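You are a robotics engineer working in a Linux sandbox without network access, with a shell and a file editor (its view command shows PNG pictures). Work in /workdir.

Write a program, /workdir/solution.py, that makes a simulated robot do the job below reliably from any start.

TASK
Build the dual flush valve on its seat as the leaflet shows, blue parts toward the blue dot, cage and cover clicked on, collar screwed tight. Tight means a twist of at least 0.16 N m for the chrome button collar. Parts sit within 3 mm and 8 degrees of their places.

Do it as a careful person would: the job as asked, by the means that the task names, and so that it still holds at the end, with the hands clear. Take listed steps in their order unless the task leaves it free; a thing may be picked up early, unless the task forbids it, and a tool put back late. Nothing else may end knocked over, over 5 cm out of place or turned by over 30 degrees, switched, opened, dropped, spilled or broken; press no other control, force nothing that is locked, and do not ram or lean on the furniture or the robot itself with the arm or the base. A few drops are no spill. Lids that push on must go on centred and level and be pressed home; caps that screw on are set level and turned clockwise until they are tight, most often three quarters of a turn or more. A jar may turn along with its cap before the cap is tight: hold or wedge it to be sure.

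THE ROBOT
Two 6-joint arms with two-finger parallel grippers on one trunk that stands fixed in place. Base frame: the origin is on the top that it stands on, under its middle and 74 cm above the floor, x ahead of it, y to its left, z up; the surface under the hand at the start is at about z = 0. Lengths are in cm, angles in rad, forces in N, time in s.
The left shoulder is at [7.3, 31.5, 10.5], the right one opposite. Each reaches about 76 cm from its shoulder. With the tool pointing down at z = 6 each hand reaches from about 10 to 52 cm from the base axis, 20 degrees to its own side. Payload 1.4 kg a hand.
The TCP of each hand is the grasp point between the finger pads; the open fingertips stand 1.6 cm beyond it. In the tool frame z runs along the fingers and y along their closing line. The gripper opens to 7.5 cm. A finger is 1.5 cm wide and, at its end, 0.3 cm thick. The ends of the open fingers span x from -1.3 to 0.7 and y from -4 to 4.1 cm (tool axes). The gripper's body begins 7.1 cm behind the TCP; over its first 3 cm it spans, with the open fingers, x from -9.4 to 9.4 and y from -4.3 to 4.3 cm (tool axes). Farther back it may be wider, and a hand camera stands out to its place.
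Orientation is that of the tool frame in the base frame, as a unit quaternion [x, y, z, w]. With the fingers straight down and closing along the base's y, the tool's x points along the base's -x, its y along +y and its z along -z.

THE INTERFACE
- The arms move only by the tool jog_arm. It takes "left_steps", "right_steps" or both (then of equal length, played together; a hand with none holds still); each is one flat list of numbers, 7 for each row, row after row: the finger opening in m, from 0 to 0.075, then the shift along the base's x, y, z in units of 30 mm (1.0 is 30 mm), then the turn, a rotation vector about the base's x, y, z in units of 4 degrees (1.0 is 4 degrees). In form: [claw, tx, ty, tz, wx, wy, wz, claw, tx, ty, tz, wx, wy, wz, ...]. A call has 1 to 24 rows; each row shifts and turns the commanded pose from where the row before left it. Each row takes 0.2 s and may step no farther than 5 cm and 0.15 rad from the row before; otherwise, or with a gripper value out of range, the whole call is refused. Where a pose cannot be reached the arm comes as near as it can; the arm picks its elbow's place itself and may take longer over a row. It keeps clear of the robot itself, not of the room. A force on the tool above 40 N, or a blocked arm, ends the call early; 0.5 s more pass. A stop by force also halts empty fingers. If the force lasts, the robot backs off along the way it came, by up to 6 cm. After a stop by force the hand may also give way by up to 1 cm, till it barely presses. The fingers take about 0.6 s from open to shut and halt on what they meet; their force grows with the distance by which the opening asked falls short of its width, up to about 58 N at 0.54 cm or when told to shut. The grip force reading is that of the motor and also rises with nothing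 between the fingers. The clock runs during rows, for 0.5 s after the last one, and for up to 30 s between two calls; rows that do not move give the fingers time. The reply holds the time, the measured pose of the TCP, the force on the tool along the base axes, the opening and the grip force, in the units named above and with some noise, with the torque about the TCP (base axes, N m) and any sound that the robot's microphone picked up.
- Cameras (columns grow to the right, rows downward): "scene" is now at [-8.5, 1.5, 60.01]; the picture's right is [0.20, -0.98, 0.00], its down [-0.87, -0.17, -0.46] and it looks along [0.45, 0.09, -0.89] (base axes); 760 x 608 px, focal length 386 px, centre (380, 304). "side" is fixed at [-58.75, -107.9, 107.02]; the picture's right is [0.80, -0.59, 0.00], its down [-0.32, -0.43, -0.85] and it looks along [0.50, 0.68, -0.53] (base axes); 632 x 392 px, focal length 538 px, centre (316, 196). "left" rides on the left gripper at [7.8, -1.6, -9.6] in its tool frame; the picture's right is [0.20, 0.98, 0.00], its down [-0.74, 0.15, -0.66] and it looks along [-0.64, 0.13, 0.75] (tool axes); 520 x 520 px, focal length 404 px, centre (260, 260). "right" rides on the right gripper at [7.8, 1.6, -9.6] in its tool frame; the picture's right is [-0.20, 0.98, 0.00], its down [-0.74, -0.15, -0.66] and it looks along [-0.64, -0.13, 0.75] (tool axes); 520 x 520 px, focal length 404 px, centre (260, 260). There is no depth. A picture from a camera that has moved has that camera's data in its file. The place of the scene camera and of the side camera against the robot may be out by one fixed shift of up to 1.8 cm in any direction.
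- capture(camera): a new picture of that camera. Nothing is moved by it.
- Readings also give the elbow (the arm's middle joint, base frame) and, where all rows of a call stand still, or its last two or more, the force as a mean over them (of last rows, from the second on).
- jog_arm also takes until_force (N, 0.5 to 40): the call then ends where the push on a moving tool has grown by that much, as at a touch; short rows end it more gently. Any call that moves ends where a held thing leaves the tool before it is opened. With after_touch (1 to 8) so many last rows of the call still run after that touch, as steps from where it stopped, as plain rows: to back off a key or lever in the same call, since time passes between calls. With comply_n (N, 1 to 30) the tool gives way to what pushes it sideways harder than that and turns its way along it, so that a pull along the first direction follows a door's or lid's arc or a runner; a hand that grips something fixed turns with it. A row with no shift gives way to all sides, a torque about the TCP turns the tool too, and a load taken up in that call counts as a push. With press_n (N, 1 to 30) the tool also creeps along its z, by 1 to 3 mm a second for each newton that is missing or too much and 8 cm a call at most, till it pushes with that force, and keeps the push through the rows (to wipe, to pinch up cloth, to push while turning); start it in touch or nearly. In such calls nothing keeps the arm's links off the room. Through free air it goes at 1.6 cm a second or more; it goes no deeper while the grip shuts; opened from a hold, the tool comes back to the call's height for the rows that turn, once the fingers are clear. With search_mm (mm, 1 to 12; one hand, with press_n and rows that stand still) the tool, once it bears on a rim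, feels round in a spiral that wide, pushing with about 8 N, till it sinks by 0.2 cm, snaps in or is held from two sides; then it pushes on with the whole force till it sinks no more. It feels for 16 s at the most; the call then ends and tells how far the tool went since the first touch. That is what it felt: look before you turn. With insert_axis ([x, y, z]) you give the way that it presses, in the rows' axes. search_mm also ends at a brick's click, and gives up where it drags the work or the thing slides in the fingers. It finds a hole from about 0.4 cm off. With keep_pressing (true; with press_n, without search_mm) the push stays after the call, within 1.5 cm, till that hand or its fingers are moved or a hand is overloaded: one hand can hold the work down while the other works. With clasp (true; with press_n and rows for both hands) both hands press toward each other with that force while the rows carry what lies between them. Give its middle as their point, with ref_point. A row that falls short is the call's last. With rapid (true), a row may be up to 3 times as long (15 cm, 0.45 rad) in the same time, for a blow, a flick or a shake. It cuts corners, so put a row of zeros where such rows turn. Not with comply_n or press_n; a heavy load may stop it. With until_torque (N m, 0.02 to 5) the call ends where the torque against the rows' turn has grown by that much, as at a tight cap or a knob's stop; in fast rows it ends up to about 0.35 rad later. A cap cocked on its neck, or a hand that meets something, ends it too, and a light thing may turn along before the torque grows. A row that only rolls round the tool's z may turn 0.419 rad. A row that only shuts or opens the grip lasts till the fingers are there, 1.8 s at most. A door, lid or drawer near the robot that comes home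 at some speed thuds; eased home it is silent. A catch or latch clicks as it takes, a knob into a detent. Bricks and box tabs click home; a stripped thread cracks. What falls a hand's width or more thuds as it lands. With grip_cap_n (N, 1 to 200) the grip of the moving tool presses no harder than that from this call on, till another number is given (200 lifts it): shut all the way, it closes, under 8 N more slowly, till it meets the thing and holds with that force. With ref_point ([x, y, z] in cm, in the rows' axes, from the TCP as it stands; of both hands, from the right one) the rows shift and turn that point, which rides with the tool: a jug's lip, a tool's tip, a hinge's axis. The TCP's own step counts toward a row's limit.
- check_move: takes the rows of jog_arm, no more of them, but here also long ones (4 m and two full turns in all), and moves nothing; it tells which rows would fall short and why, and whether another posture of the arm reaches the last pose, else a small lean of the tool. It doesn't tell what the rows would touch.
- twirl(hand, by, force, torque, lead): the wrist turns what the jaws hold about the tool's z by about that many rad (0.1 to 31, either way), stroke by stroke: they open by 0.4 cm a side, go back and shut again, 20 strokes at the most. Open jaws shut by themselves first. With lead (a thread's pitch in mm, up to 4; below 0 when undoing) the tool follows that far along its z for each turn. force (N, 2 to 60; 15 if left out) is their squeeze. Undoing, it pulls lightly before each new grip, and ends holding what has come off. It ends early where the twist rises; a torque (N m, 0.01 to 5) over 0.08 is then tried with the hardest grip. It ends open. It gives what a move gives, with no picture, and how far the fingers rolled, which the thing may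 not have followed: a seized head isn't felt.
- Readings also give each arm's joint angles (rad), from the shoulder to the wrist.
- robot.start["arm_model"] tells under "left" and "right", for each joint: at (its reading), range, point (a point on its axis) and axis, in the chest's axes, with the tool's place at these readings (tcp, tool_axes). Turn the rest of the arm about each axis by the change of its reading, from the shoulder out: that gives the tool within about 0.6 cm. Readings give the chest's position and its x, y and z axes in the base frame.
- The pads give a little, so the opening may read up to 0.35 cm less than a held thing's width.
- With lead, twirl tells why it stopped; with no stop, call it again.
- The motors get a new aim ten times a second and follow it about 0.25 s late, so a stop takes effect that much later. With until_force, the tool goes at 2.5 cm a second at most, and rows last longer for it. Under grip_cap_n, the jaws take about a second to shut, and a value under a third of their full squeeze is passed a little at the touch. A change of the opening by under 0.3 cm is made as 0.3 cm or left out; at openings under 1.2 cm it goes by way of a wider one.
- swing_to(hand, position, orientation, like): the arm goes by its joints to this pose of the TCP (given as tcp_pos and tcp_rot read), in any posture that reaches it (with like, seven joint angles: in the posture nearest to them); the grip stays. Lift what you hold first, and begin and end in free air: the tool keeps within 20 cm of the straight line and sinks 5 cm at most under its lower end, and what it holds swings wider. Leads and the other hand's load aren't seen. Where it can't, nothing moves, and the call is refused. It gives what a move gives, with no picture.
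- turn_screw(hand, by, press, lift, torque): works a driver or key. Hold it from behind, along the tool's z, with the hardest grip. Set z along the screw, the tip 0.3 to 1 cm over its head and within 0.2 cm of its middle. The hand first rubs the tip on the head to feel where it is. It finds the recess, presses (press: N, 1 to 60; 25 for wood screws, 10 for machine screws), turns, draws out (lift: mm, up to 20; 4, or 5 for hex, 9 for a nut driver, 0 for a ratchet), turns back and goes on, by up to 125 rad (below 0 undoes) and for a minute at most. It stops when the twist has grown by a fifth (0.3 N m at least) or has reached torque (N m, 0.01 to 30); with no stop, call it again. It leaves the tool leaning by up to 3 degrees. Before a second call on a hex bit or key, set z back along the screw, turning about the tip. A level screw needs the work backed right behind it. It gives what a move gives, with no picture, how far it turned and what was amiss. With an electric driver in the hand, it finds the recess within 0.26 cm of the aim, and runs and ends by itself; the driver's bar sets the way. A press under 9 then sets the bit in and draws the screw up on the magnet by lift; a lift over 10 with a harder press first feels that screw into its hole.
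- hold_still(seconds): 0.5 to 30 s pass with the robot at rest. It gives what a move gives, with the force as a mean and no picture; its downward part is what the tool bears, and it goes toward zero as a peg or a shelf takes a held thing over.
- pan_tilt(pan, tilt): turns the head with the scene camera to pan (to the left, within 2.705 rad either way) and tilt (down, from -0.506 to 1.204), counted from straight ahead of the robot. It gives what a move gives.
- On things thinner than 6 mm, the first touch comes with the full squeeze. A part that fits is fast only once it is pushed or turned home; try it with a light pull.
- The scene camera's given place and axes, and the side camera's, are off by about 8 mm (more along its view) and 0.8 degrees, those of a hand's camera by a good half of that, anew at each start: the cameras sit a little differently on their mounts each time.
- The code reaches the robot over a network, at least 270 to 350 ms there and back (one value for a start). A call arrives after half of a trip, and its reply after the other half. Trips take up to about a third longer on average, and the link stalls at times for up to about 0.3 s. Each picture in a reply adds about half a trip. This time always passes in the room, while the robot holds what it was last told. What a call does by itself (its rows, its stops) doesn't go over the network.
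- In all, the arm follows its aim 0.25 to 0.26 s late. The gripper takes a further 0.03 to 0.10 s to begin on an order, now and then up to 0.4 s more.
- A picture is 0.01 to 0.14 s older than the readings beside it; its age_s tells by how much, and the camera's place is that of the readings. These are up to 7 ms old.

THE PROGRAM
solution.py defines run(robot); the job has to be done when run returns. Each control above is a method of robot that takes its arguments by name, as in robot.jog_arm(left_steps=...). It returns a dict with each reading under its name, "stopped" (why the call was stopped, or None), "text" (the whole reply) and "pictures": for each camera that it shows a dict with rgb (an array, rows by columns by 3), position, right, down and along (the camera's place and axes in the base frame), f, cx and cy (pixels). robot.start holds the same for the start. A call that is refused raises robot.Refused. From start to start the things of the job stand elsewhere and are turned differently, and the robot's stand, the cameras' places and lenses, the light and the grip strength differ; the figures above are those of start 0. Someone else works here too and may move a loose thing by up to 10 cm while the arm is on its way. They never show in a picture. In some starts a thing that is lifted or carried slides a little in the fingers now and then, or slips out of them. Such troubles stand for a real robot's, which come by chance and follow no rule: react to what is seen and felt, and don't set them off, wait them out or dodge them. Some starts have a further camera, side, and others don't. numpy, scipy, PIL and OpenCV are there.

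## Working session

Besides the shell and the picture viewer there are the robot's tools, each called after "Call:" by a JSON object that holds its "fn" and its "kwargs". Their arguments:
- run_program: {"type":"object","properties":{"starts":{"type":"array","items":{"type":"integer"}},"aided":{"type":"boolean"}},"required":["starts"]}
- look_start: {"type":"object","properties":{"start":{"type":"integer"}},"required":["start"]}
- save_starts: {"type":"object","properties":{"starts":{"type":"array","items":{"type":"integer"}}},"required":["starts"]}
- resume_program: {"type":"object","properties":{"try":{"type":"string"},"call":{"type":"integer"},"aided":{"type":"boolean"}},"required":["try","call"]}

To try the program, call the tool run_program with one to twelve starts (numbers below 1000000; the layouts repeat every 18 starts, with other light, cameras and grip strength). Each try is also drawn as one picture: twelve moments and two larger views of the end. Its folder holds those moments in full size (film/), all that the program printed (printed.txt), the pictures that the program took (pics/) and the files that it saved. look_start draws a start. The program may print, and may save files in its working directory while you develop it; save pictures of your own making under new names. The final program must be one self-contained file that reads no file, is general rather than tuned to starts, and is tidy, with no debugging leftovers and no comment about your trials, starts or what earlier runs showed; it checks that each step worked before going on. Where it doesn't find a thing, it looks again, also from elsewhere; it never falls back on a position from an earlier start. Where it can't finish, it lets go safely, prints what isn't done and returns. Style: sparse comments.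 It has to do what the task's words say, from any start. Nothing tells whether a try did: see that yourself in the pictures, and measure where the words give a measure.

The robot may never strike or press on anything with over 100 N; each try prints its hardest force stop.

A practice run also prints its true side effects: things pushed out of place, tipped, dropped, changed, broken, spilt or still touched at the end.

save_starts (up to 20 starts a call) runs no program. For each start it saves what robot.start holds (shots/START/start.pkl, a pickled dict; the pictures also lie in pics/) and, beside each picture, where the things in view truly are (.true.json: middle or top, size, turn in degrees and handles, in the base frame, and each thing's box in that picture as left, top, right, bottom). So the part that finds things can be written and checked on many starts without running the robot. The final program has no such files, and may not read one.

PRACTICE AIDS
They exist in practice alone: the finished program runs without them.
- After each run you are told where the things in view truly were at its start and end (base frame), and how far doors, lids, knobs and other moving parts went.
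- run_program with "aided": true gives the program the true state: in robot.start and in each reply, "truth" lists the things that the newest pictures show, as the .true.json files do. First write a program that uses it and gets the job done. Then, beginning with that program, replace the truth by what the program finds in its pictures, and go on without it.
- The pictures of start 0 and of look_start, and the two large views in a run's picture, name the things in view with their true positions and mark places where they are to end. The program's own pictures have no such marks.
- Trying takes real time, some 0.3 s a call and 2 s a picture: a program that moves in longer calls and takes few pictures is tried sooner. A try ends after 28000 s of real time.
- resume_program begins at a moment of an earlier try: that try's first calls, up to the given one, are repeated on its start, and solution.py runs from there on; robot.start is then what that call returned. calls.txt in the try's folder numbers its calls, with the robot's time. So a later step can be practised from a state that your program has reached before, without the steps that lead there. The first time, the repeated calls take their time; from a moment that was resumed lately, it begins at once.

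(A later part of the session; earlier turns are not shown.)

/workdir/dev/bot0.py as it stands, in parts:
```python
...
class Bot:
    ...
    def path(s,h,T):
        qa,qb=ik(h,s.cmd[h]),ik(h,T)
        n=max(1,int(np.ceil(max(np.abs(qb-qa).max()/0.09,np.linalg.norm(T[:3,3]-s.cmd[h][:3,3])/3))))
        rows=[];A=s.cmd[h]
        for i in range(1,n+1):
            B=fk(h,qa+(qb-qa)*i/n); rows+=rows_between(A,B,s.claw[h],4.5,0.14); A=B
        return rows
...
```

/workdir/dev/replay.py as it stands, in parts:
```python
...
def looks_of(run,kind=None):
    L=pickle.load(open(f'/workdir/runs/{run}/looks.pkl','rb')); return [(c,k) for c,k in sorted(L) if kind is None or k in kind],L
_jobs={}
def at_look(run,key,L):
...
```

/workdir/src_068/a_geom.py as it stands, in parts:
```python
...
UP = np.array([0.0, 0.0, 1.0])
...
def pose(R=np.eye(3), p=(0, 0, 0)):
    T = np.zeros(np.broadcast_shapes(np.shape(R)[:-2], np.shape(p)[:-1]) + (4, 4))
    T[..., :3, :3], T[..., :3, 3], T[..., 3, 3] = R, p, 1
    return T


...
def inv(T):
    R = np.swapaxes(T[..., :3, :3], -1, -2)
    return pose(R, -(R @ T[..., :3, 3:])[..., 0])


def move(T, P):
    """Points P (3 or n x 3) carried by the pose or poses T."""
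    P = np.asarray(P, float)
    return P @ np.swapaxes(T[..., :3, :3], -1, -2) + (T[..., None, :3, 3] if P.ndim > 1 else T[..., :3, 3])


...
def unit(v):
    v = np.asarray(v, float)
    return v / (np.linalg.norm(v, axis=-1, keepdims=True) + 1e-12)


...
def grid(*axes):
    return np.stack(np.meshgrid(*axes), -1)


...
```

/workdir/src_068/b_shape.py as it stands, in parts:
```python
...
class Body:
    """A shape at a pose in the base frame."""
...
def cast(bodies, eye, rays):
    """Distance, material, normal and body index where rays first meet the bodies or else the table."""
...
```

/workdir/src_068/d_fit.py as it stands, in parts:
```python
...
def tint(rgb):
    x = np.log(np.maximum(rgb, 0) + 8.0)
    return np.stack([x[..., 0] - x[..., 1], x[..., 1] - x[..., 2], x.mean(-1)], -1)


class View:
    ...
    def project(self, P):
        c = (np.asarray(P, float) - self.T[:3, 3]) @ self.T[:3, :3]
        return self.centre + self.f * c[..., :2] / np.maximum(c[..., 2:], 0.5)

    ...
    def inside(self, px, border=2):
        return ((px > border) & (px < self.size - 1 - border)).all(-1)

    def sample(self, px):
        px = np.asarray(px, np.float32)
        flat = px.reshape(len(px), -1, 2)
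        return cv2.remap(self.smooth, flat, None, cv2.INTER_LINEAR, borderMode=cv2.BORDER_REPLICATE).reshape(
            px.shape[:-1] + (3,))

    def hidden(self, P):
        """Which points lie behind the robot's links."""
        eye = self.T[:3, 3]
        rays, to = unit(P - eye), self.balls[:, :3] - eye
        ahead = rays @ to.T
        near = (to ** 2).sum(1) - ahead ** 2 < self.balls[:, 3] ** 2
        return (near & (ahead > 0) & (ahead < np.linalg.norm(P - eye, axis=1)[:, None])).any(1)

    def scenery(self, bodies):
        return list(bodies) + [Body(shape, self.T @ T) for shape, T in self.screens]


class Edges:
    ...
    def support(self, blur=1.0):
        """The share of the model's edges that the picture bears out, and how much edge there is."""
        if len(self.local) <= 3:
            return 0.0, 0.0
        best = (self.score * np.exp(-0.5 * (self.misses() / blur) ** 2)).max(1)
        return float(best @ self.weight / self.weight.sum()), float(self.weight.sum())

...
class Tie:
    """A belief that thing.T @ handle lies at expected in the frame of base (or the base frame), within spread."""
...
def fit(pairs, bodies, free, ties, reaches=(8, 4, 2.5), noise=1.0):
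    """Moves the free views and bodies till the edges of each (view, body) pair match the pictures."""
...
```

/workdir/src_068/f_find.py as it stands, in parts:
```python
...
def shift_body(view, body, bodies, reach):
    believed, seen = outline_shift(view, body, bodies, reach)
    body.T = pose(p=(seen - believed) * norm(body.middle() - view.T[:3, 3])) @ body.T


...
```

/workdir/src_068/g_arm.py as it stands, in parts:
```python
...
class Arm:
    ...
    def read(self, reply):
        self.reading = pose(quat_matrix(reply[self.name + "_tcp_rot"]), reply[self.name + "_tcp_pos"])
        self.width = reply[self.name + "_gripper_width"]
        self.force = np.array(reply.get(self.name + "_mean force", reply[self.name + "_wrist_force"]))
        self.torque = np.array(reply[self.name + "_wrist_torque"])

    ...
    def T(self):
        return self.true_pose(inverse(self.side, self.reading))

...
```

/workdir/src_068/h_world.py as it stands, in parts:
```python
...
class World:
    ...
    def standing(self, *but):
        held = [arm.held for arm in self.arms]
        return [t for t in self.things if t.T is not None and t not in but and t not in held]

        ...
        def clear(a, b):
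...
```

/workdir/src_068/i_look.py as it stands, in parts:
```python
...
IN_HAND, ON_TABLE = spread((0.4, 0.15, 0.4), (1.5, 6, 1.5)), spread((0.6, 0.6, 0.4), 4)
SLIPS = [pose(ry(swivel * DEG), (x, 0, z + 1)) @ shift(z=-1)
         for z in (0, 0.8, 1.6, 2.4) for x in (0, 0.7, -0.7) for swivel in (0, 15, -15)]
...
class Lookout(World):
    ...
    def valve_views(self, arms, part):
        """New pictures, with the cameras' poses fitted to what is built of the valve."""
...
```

View /workdir/v/b.jpg

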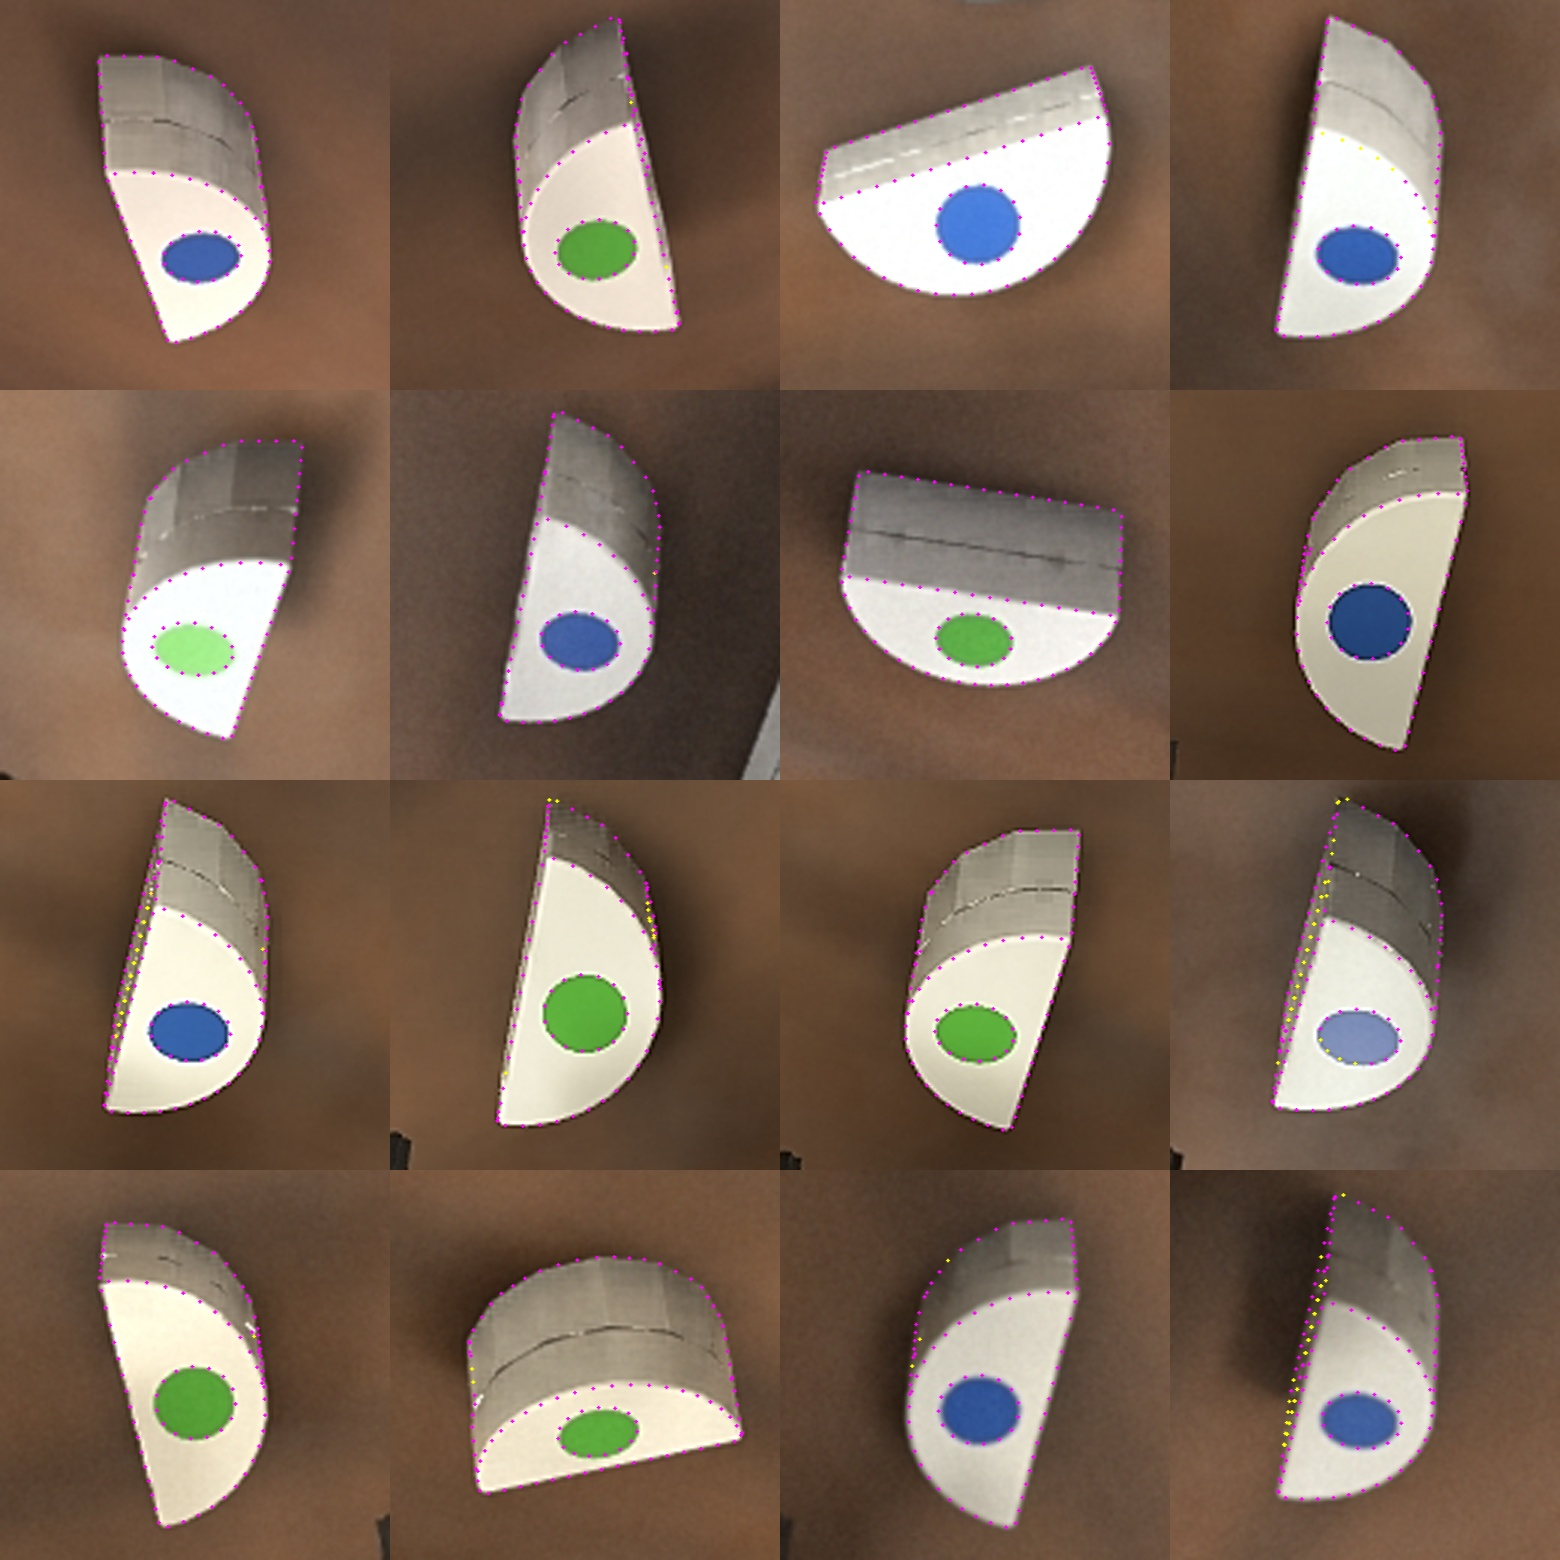

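```bash
cd /workdir && cat > dev/t66.py <<'EOF'
exec(open('/workdir/dev/replay.py').read())
half=int(sys.argv[1]); rng=np.random.default_rng(half)
runs=sorted(os.path.basename(r) for p in ('068','067','060') for r in glob.glob(f'/workdir/runs/{p}_*'))[::-1]+['053_start82','052_start66','050_start60']
out=[]
def faces(view, body, bodies):
    corners = view.project(move(body.T, body.shape.points))
    px = grid(*np.linspace(corners.min(0), corners.max(0), 36).T).reshape(-1, 2)
    eye, rays = view.T[:3, 3], view.rays(px)
    dist, material, _, owner = cast([body], eye, rays)
    seen = (owner == 0) & view.inside(px) & ~view.hidden(eye + rays * dist[:, None])
    seen &= cast(view.scenery([b for b in bodies if b is not body]), eye, rays)[0] > dist - 0.05
    c = tint(view.sample(px)) - view.bias
    return c[seen].astype(np.float16), material[seen].astype(np.int8)
def hyps(job,arm,views,prior):
    part=arm.held; tool=views[0].T@inv(arm.mount); res=[]
    for slip in SLIPS:
        grip=slip@prior; b=Body(part.shape,tool@grip); bs=job.standing()+[b]
        tie=Tie(b,IN_HAND,handle=inv(grip)); shift_body(views[0],b,bs,16)
        es=fit([(v,b) for v in views],bs,[b],[tie],(9,5,2.5))
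        res.append(dict(grip=inv(tool)@b.T,sup=[e.support() for e in es],faces=[faces(v,b,bs) for v in views]))
    return res
for n,run in enumerate(runs):
    if n%2!=half: continue
    keys,L=looks_of(run,['sight_held']); count={}
    for key in keys:
        job,a=at_look(run,key,L); arm=a[0]; part=arm.held
        count[part.name]=k=count.get(part.name,0)+1
        if len(a)>2 or k>(2 if part.twin else 1): continue
        if not part.twin and rng.random()<0.6: continue
        part.T=arm.T@arm.grip
        try: views=job.valve_views([arm]+a[1],part)[0]
        except Exception as e: print(run,key,e); continue
        down=arm.T[:3,:3].T@-UP*[1,0,1]; d=rng.uniform(0.5,2.2)*unit(down)
        prior=pose(p=-d)@arm.grip
        out.append(dict(run=run,call=key[0],name=part.name,k=k,middle=part.shape.middle,prior=arm.grip,slipped=prior,a=hyps(job,arm,views,arm.grip),b=hyps(job,arm,views,prior) if k==1 else None))
    pickle.dump(out,open(f'/tmp/slipdata{half}.pkl','wb')); _jobs.clear(); print(run,len(out),flush=True)
EOF
python3 dev/t66.py 0 > /tmp/l0 2>&1 &
cd /workdir; python3 dev/t66.py 1 > /tmp/l1 2>&1; wait; tail -3 /tmp/l0 /tmp/l1
```

```text
Still running in the background as job /tmp/bash_jobs.1000/013fe4ba7dcf (pid 18418).
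```

```bash
cd /workdir; ls; cat /tmp/l0 | tail -5; cat /tmp/l1 | tail -5; ls /tmp/bash_jobs.1000/013fe4ba7dcf; cat /tmp/bash_jobs.1000/013fe4ba7dcf/rc; wc -l src/*.py
```

```text
dev
pics
runs
shots
solution.py
src
src_046
src_047
src_050
src_052
src_052b
src_053
src_054
src_060
src_063
src_067
src_068
start0
v
067_start107 75
067_start105 83
067_start103 92
067_start101 98
060_start5094 107
067_start104 75
067_start102 82
067_start100 91
060_start5087 100
060_start5082 107
pid
stderr
stdout
waiter
   120 src/a_geom.py
   159 src/b_shape.py
   240 src/c_parts.py
   243 src/d_fit.py
   114 src/e_kin.py
   309 src/f_find.py
   233 src/g_arm.py
   150 src/h_world.py
   364 src/i_look.py
   285 src/j_plan.py
   456 src/k_job.py
  2673 totalcat: /tmp/bash_jobs.1000/013fe4ba7dcf/rc: No such file or directory
```

```bash
cd /workdir; cat src/i_look.py; cat dev/t66.py
```

```text
# ---------------------------------------------------------------- looking

IN_HAND, ON_TABLE = spread((0.4, 0.15, 0.4), (1.5, 6, 1.5)), spread((0.6, 0.6, 0.4), 4)
SLIPS = [pose(ry(swivel * DEG), (x, 0, z + 1)) @ shift(z=-1)
         for z in (0, 0.8, 1.6, 2.4) for x in (0, 0.7, -0.7) for swivel in (0, 15, -15)]
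LEANS = [pose(rot(np.array([x, y, 0]) * DEG)) for x, y in ((0, 0), (18, 0), (-18, 0), (0, 14), (0, -14))]


class Lookout(World):
    """Finds things with the head's camera and measures them with the hands' cameras."""

    def __init__(self, robot):
        self.leaflet = Thing("leaflet", leaflet_shape(), WHITE, 1)
        self.seat = Thing("seat", seat_shape(), WOOD, 1)
        self.stand = Thing("rod stand", stand_shape(), WOOD, 2)
        self.parts = valve_parts(self.seat)
        self.rods = [part for part in self.parts if part.name.endswith("rod")]
        self.loose = [self.stand, Thing("nest", nest_shape(), WOOD, 4)] + self.parts
        super().__init__(robot, [self.leaflet, self.seat] + self.loose)
        self.first_view = View(robot.start["pictures"]["scene"])
        self.head_error, self.sights = None, []

    def built(self, *but):
        return [self.seat] + [part for part in self.parts if part.fitted and not part.twin and part not in but]

    def head_view(self, pan):
        self.robot.pan_tilt(pan=float(pan), tilt=1.03)
        view = View(self.robot.capture(camera="scene")["pictures"]["scene"], bias=self.first_view.bias)
        view.balls = np.vstack([POST[:-5]] + [np.vstack([robot_balls(a, a.q), base_balls(a.side)]) for a in self.arms])
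        view.balls[:, 3] += 0.8
        if self.head_error is not None:
            given, bodies = view.T, self.standing()
            tie = Tie(view, spread(1.2, 0.8))
            for reach in (18, 50):
                view.T = nudge(given, self.head_error)
                turn_view(view, self.seat, bodies, reach)
                share, amount = fit([(view, self.seat)], bodies, [view], [tie], (4, 3, 2))[0].support()
                if share > 0.4 and amount > 30:
                    self.head_error = gap(given, view.T)
                    break
            view.T = nudge(given, self.head_error)
        return view

    def hand_view(self, arm):
        view, other = arm.picture(), self.other(arm)
        view.balls = np.vstack([robot_balls(other, other.q)[:-16], POST, base_balls(-1), base_balls(1)])
        view.screens.append((other.fingers().shape, inv(view.T) @ other.T))
        return view

    def viewpoints(self, arm, point, distances, tilts, above=80):
        """Joint angles and camera poses that show point above the fingers, with room to spare."""
        radial = np.arctan2(point[1] + 30 * arm.side, point[0] - 6)
        d, heading, tilt = combinations(distances, np.arange(-105, 106, 15) * DEG, np.array(tilts) * DEG)
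        T = tool_pose((0, 0, 0), radial + heading, tilt)
        in_tool = move(arm.mount, np.outer(d, unit([0, -above, 404])))
        T[:, :3, 3] = point - (T[:, :3, :3] @ in_tool[..., None])[..., 0]
        q = inverse(arm.side, T)
        k = np.flatnonzero((margin(q) > 0.15) & (T[:, 2, 3] > 10.5))
        k = k[self.room(arm, q[k], 7.5) > 1.5] if len(k) else k
        return q[k], T[k] @ arm.mount

    def close_view(self, spot):
        """A hand's picture of a spot on the table, or None if neither hand gets there."""
        for arm in self.arms[::1 if spot[1] > 0 else -1]:
            q, _ = self.viewpoints(arm, spot, (26, 32), (-20, -10, 0, 10, 20))
            for goal in q[np.argsort(np.abs(q[:, 4:] - (PI / 2, 0)).sum(1))[:2]]:
                with suppress(Trouble):
                    self.go(arm, goal)
                    return self.hand_view(arm)
        return None

    def views_around(self, near):
        """Ever more thorough looks over the table: from the head with the arms out of the way, and from the hands."""
        ahead = np.arctan2(near[1], near[0] + 14)
        behind_arms = sorted([(13, 49, 0), (13, -49, 0)], key=lambda p: norm(p - near))
        anywhere = sorted([(x, y, 0) for x in (10, 27, 44) for y in range(-60, 61, 20)], key=lambda p: norm(p - near))
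        for heading, pans, spots in ((100, (ahead, ahead + 0.6, ahead - 0.6), [near * [1, 1, 0]] + behind_arms),
                                     (140, (0.6, -0.6), []), (20, (0.9, -0.9), anywhere)):
            for arm in self.arms:
                self.park(arm, heading)
            for pan in pans:
                yield self.head_view(pan)
            yield from filter(None, (self.close_view(np.array(spot, float)) for spot in spots))

    def candidates(self, view, thing, bodies, near=None):
        found = find(view, thing, bodies, near)
        if thing in self.rods and self.stand.T is not None:
            found = [(score, T) for score, T in found if T[2, 2] < 0.5 or not self.at_stand(T)]
            for T in self.stand.T @ shift([-2.1, 2.1], 0, 0.6):
                give = spread((0.1, 0.1, 0.03), (2, 2, 1))
                found.append(track([view], thing.shape, T, bodies, give, 3) if view.arm else streak(view, thing, T))
        return sorted(found, key=lambda m: -m[0])

    def at_stand(self, T):
        return self.stand.T is not None and (np.abs(move(inv(self.stand.T), T[:3, 3])[:2]) < (4.2, 2.2)).all()

    def search(self, things, near, looks=40, sure=0.55, patience=6):
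        """Looks for things whose places are not known; a poor match will do only after patience many looks."""
        found, scores = [], {}
        for count, view in enumerate(self.views_around(near), 1):
            for thing in things:
                if scores.get(thing, 0) < sure:
                    bodies = [t for t in self.standing(thing) if scores.get(t, 1) > (sure if t is thing.twin else 0.42)]
                    found += [(score, thing, T) for score, T in self.candidates(view, thing, bodies)
                              if score > 0.25 and self.may_lie(thing, move(T, thing.shape.middle), things)]
                    scores = self.assign(things, found)
            worst = min(scores.get(thing, 0) for thing in things)
            note("search", low={t.name: round(float(scores.get(t, 0)), 2) for t in things if scores.get(t, 0) < sure})
            if worst > (sure if count < 3 else 0.42 if count < patience else 0.3) or count >= looks:
                break

    def may_lie(self, thing, spot, sought):
        """Whether spot is on this table, is not taken by an arm's foot or another part, and wasn't tried in vain."""
        others = [part for part in self.standing(*sought) if part in self.parts and not part.fitted]
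        return (sum(norm(spot - p) < max(2, 0.7 * thing.shape.radius) for p in thing.not_at) < 2
                and (thing is self.seat or abs(spot[1] - self.seat.T[1, 3]) < 64)
                and (abs(spot[0] - 6) > 4.5 or abs(abs(spot[1]) - 30) > 11)
                and all(norm(spot - part.middle()) > 0.5 * (part.shape.radius + thing.shape.radius) for part in others))

    def assign(self, things, found):
        """Gives each thing its best place that no better match has taken."""
        scores = {}
        for thing in things:
            thing.T = None
        for score, thing, T in sorted(found, key=lambda m: -m[0]):
            middle = move(T, thing.shape.middle)
            rivals = [t for t in scores if not (self.stand in (t, thing) and {t, thing} & set(self.rods))]
            taken = any(norm(middle - t.middle()) <= 0.5 * (t.shape.radius + thing.shape.radius) for t in rivals)
            if thing.T is None and not taken:
                thing.T, thing.doubt, scores[thing] = T, 0.5, score
        return scores

    def survey(self):
        self.leaflet.T, self.leaflet.doubt = find_leaflet(self.first_view, self.leaflet, [])[1], 1.5
        ahead = self.leaflet.T[:3, 3] - [28, 0, 0]
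        self.search([self.seat], ahead, sure=0.45)
        if self.seat.T is None:
            raise Trouble("the seat was not found")
        self.calibrate()
        self.seat.doubt, self.head_error = 0.0, np.zeros(6)
        for arm in self.arms:
            self.park(arm)
        score, T = find_leaflet(self.head_view(np.arctan2(ahead[1], 70)), self.leaflet, [self.seat])
        if score > 0.4:
            self.leaflet.T, self.leaflet.doubt = T, 0.7
        self.search(self.loose, self.seat.T[:3, 3], looks=10)
        self.robot.pan_tilt(pan=float(np.arctan2(self.seat.T[1, 3], self.seat.T[0, 3] + 14)), tilt=1.03)
        return True

    def calibrate(self):
        """Finds the hand cameras' mounts, the joints' zero errors and the seat's place, from pictures of the seat."""
        shots, mounts = [], {}
        for arm in self.arms:
            arm.jaws(7.5)
            q, _ = self.viewpoints(arm, self.seat.T[:3, 3] + UP, (23, 28, 34), (-10, 0, 10, 20, 30))
            chosen = [q[np.abs(q - np.median(q, 0)).sum(1).argmin()]]
            for _ in range(4):
                apart = np.linalg.norm((q[:, None] - chosen) * [2, 1.5, 1.5, 1, 1.5, 0.7], axis=2).min(1)
                chosen.append(q[apart.argmax()])
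            views = []
            for goal in sorted(chosen, key=lambda c: c[0]):
                self.go(arm, goal)
                views.append(self.hand_view(arm))
            mounts[arm] = mount_from_fingers(views, arm.fingers().shape, arm.given_mount)
            shots += views
            self.park(arm)

        def model(x):
            for arm, own in zip(self.arms, x[3:].reshape(2, -1) * doubts):
                arm.zero_error, arm.mount = own[:6] + 1.7 * (1 - GEARING), pose(rot(own[6:9])) @ mounts[arm]
                foot = shift(6, -30 * arm.side)
                arm.footing = foot @ pose(rot([*own[9:11], 0]), own[11:]) @ inv(foot)
            self.seat.T = pose(rz(x[2]), (x[0], x[1], 0))
            for view in shots:
                view.T = view.arm.true_pose(view.joints) @ view.arm.mount

        def misfit(x):
            model(x)
            misses = [gap(self.seat.T, view.T @ seen) / spread(0.08, 0.2) for view, seen in sightings]
            return np.concatenate(misses + [x[3:]])

        doubts = np.r_[0.025, 0.02, 0.025, 0.04, 0.03, 0.06, 0.007, 0.007, 0.007, 0.015, 0.015, 0.4, 0.4, 0.3]
        x = np.r_[self.seat.T[:2, 3], yaw_of(self.seat.T), 0 * doubts, 0 * doubts]
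        for rough in (True, False):
            model(x)
            sightings = []
            for view in shots:
                view.screens[0] = (view.screens[0][0], inv(view.arm.mount))
                guesses = [self.seat.T] + [T for _, T in find(view, self.seat, [], self.seat.T[:3, 3])[:rough]]
                best = 0.4, None
                for T in guesses:
                    body = Body(self.seat.shape, T)
                    shift_body(view, body, [body], 40 if rough else 12)
                    reaches = (14, 10, 6, 4, 2.5) if rough else (6, 4, 2.5)
                    edges = fit([(view, body)], [body], [body], [Tie(body, spread(2, 4))], reaches)
                    best = max(best, (edges[0].support()[0], body.T), key=lambda b: b[0])
                if best[1] is not None:
                    sightings.append((view, inv(view.T) @ best[1]))
            if any(sum(view.arm is arm for view, _ in sightings) < 2 for arm in self.arms):
                raise Trouble("the hands' cameras did not make out the seat")
            x = least_squares(misfit, x, loss="soft_l1", f_scale=2.0, x_scale=np.r_[1, 1, 0.02, np.ones(len(x) - 3)]).x
        model(x)
        for arm in self.arms:
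            arm.target = arm.q
            misses = [norm(gap(self.seat.T, view.T @ seen)[:3]) for view, seen in sightings if view.arm is arm]
            if np.median(misses) > 0.3:
                raise Trouble(f"the {arm.name} hand's pictures of the seat do not agree")
        note("calibrated", doubts=doubts, x=x, misfit=misfit(x), shots=shots, sightings=sightings)

    def inspect(self, view, part):
        """Measures a loose part in a hand's picture; it loses its place if it is not to be seen."""
        near = part.middle()
        if self.at_stand(part.T):
            others = self.standing(self.stand)
            score, T = track([view], self.stand.shape, self.stand.T, others, spread((1, 1, 0.4), (1, 1, 4)), 30)
            if score < 0.4:
                score, T = max([(score, T)] + find(view, self.stand, others, near), key=lambda m: m[0])
            if score > 0.3:
                T = self.stand.spun_like(T, self.stand.T)
                for thing in self.standing(self.stand):
                    if self.at_stand(thing.T):
                        thing.T, thing.doubt = T @ inv(self.stand.T) @ thing.T, 0.1
                self.stand.T, self.stand.doubt = T, 0.05
        bodies = self.standing(part)
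        found = self.candidates(view, part, bodies, near)

        def same_way(T):
            return part.spun_like(T, part.T)[:3, 2] @ part.T[:3, 2] > -0.5

        if not found or found[0][0] < 0.55 or not same_way(found[0][1]):
            rolls = (0, -12, 12, -24, 24) if part.turns and abs(part.T[2, 2]) < 0.5 else (0,)
            for T in [part.T] + [T for score, T in found[:1] if score > 0.15 and len(rolls) > 1]:
                found += [track([view], part.shape, T @ pose(rz(roll * DEG)), bodies, ON_TABLE, 25) for roll in rolls]
        score, T = max(found, key=lambda m: m[0] * (1 + 0.1 * same_way(m[1])))
        note("inspect", part=part, score=score, T=T, view=view, bodies=bodies)
        if part.twin and not part.twin.fitted and score < 0.6:
            for rival, place in find(view, part.twin, self.standing(part, part.twin), near)[:1]:
                if rival > score + 0.1 and norm(move(place, part.shape.middle) - move(T, part.shape.middle)) < 2.5:
                    part.twin.T, part.twin.doubt, score = place, 0.1, 0.0
        expected = part.misses_by(T, part.spun_like(part.T, T)) < 0.8
        if score < (0.16 if part in self.rods and self.at_stand(T) else 0.21 if expected else 0.33):
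            part.miss()
            raise Trouble(f"the {part.name} is not where it was seen")
        part.T, part.doubt = part.spun_like(T, part.T), 0.1

    def watch(self, worker, point, sweep, unlike=()):
        """Brings the other arm's camera to look at point from the side, clear of the worker's joint angles sweep."""
        arm, taken = self.other(worker), robot_balls(worker, sweep).reshape(-1, 4)
        own = unit(point - (worker.T @ worker.mount)[:3, 3])
        for tilts, above in (((5, 15, 25, 35), 50), ((15, 25, 35, 45, 55), 140), ((-5, 45, 55), 50)):
            q, cameras = self.viewpoints(arm, point, (22, 25, 28, 32, 37), tilts, above)
            sights = unit(point - cameras[:, :3, 3])
            cost = (3 * (sights @ own) ** 2 + 4 * (sights[:, 2] + 0.45) ** 2 + 0.3 * np.abs(q - arm.target).max(1)
                    + np.linalg.norm(point - cameras[:, :3, 3], axis=1) / 12)
            cost += sum(1.5 * np.exp(10 * (sights @ sight - 1)) for sight in unlike)
            for k in np.argsort(cost)[:120]:
                line = beads(cameras[k, :3, 3], point - 3 * sights[k], 1.0, 12)
                in_sight = ball_gaps(line, robot_balls(worker, worker.q)[:-16]) > 0.5
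                suits = in_sight and ball_gaps(robot_balls(arm, q[k], 7.5), taken) > 4.5
                way = self.route(arm, q[k]) if suits else None
                if way is not None:
                    arm.swing(way)
                    return [arm]
        if ball_gaps(robot_balls(arm, arm.q), taken) < 4.5:
            self.park(arm)
        return []

    def surround(self, point):
        """Brings both hands' cameras to look at point, from other sides than before; gives the arms that got there."""
        for arm in self.arms:
            self.park(arm)
            arm.jaws(7.5)
        arms = [arm for worker in self.arms for arm in self.watch(worker, point, worker.q[None], self.sights[-6:])]
        if not arms:
            raise Trouble("no hand gets a view of the valve")
        self.sights += [unit(point - (arm.T @ arm.mount)[:3, 3]) for arm in arms]
        return arms

    def valve_views(self, arms, part):
        """New pictures, with the cameras' poses fitted to what is built of the valve."""
        views = [self.hand_view(arm) for arm in arms]
        built, bodies = self.built(part), self.standing(part) + [part] * (part.T is not None)
        ties = [Tie(view, spread(0.3, 0.4)) for view in views]
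        for view, tie in zip(views, ties):
            given, found = view.T, []
            for landmark in [None, part.base, self.seat, built[-1]]:
                view.T = given
                if landmark:
                    believed, seen = outline_shift(view, landmark, bodies, 35)
                    view.T = pose(p=(believed - seen) * norm(landmark.middle() - given[:3, 3])) @ given
                edges = fit([(view, thing) for thing in built], bodies, [view], [tie], (8, 4))
                found.append((support_of(edges), view.T))
                if found[-1][0] > 0.4:
                    break
            view.T = max(found, key=lambda m: m[0] + 0.08 * (m is found[0]))[1]
            note("valve view", scores=[round(m[0], 2) for m in found], moved=gap(given, view.T))
        return views, ties, built, bodies

    def fit_held(self, arm, views, slips=SLIPS):
        """Finds how the arm holds its part, which may have slid or swivelled in the fingers."""
        part, tool, found = arm.held, views[0].T @ inv(arm.mount), []
        middle = shift(*part.shape.middle)
        for slip in slips:
            grip = slip @ arm.grip
            score, T = track(views, part.shape, tool @ grip, self.standing(), IN_HAND, 16, inv(grip))
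            slid = gap(arm.grip @ middle, inv(tool) @ T @ middle)
            surprise = min(norm(slid / spread(0.6, 10)), 2) * (1 if len(views) > 1 else 1.3)
            surprise += 5 * max(-slid[2] - 0.45, 0)
            found.append((score - (0.03 + 0.06 * score) * surprise, T))
            if found[0][0] > min(0.95 * arm.match, 0.62):
                break
        score, part.T = max(found, key=lambda m: m[0])
        note("slips", part=part, first=found[0][0], best=score, moved=gap(arm.grip, inv(tool) @ part.T))
        if score < 0.17:
            raise Trouble(f"the {part.name} is not to be seen in the fingers")
        arm.grip, arm.match = inv(tool) @ part.T, score

    def sight_held(self, arm, watchers, slips=SLIPS):
        """Measures the held part against the valve; gives the shift from the valve's frame to the arm's own."""
        part = arm.held
        part.T = arm.T @ arm.grip
        views, ties, built, bodies = self.valve_views([arm] + watchers, part)
        self.fit_held(arm, views, slips)
        ties.append(Tie(part, IN_HAND, base=views[0], handle=inv(arm.grip)))
        fit([(view, thing) for view in views for thing in built + [part]], bodies, views + [part], ties, (5, 3, 2))
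        tool = views[0].T @ inv(arm.mount)
        note("held", part=part, edges=DEV["edges"], views=views, moved=gap(arm.grip, inv(tool) @ part.T), local=gap(tool, arm.T))
        arm.grip = inv(tool) @ part.T
        return arm.T @ inv(tool)

    def sight_placed(self, arms, part):
        """Measures a part that was let go on the valve; gives how well it shows there, and the frames' shift."""
        views, ties, built, bodies = self.valve_views(arms, part)
        home, found = part.spun_like(part.home(), part.T), []
        stuck = [home @ shift(z=height) @ lean for height in np.arange(0, part.entry + 0.7, 0.6) for lean in LEANS]
        for T in [part.T] + stuck:
            part.T, reaches = T, (12, 8, 5, 3) if found else (8, 5, 3)
            edges = fit([(view, part) for view in views], bodies, [part], [Tie(part, spread(0.3, 6))], reaches)
            found.append((support_of(edges), part.T))
            if found[0][0] > 0.45:
                break
        part.T = max(found, key=lambda m: m[0] + 0.04 * (m is found[0]))[1]
        ties.append(Tie(part, spread(0.3, 3)))
        pairs = [(view, thing) for view in views for thing in built + [part]]
        edges = fit(pairs, bodies, views + [part], ties, (4, 3, 2))
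        note("placed", part=part, edges=edges, views=views, found=found)
        return support_of([e for e in edges if e.body is part]), arms[0].T @ arms[0].mount @ inv(views[0].T)

    def sight_stray(self, arms, part):
        """Looks for a part anywhere on or beside the valve; gives its likeliest pose, after its score."""
        starts = [part.home() @ shift(z=height) for height in np.arange(0, part.clear + 0.7, 0.8)]
        starts += [part.T] * (part.T is not None)
        views, _, _, _ = self.valve_views(arms, part)
        bodies, found = self.standing(part), []
        for T in starts + stray_poses(views, part, bodies, self.seat.T[:3, 3]):
            body = Body(part.shape, T)
            tie = Tie(body, spread(0.7, 12), handle=shift(*part.shape.middle))
            edges = fit([(view, body) for view in views], bodies + [body], [body], [tie], (14, 9, 5, 3, 2))
            in_sight = sum(colour_support(view, body, bodies)[1] for view in views)
            borne = self.gaps(np.c_[move(body.T, part.shape.points), np.full(len(part.shape.points), 0.5)], [part]) < 0
            if borne and self.may_lie(part, body.middle(), [part]):
                found.append((score_of(edges, bodies) * min(in_sight / 0.4, 1), body.T))
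        note("stray", part=part, found=found, views=views, bodies=bodies)
        return max(found, key=lambda m: m[0], default=(0.0, None))
exec(open('/workdir/dev/replay.py').read())
half=int(sys.argv[1]); rng=np.random.default_rng(half)
runs=sorted(os.path.basename(r) for p in ('068','067','060') for r in glob.glob(f'/workdir/runs/{p}_*'))[::-1]+['053_start82','052_start66','050_start60']
out=[]
def faces(view, body, bodies):
    corners = view.project(move(body.T, body.shape.points))
    px = grid(*np.linspace(corners.min(0), corners.max(0), 36).T).reshape(-1, 2)
    eye, rays = view.T[:3, 3], view.rays(px)
    dist, material, _, owner = cast([body], eye, rays)
    seen = (owner == 0) & view.inside(px) & ~view.hidden(eye + rays * dist[:, None])
    seen &= cast(view.scenery([b for b in bodies if b is not body]), eye, rays)[0] > dist - 0.05
    c = tint(view.sample(px)) - view.bias
    return c[seen].astype(np.float16), material[seen].astype(np.int8)
def hyps(job,arm,views,prior):
    part=arm.held; tool=views[0].T@inv(arm.mount); res=[]
    for slip in SLIPS:
        grip=slip@prior; b=Body(part.shape,tool@grip); bs=job.standing()+[b]
        tie=Tie(b,IN_HAND,handle=inv(grip)); shift_body(views[0],b,bs,16)
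        es=fit([(v,b) for v in views],bs,[b],[tie],(9,5,2.5))
        res.append(dict(grip=inv(tool)@b.T,sup=[e.support() for e in es],faces=[faces(v,b,bs) for v in views]))
    return res
for n,run in enumerate(runs):
    if n%2!=half: continue
    keys,L=looks_of(run,['sight_held']); count={}
    for key in keys:
        job,a=at_look(run,key,L); arm=a[0]; part=arm.held
        count[part.name]=k=count.get(part.name,0)+1
        if len(a)>2 or k>(2 if part.twin else 1): continue
        if not part.twin and rng.random()<0.6: continue
        part.T=arm.T@arm.grip
        try: views=job.valve_views([arm]+a[1],part)[0]
        except Exception as e: print(run,key,e); continue
        down=arm.T[:3,:3].T@-UP*[1,0,1]; d=rng.uniform(0.5,2.2)*unit(down)
        prior=pose(p=-d)@arm.grip
        out.append(dict(run=run,call=key[0],name=part.name,k=k,middle=part.shape.middle,prior=arm.grip,slipped=prior,a=hyps(job,arm,views,arm.grip),b=hyps(job,arm,views,prior) if k==1 else None))
    pickle.dump(out,open(f'/tmp/slipdata{half}.pkl','wb')); _jobs.clear(); print(run,len(out),flush=True)
```

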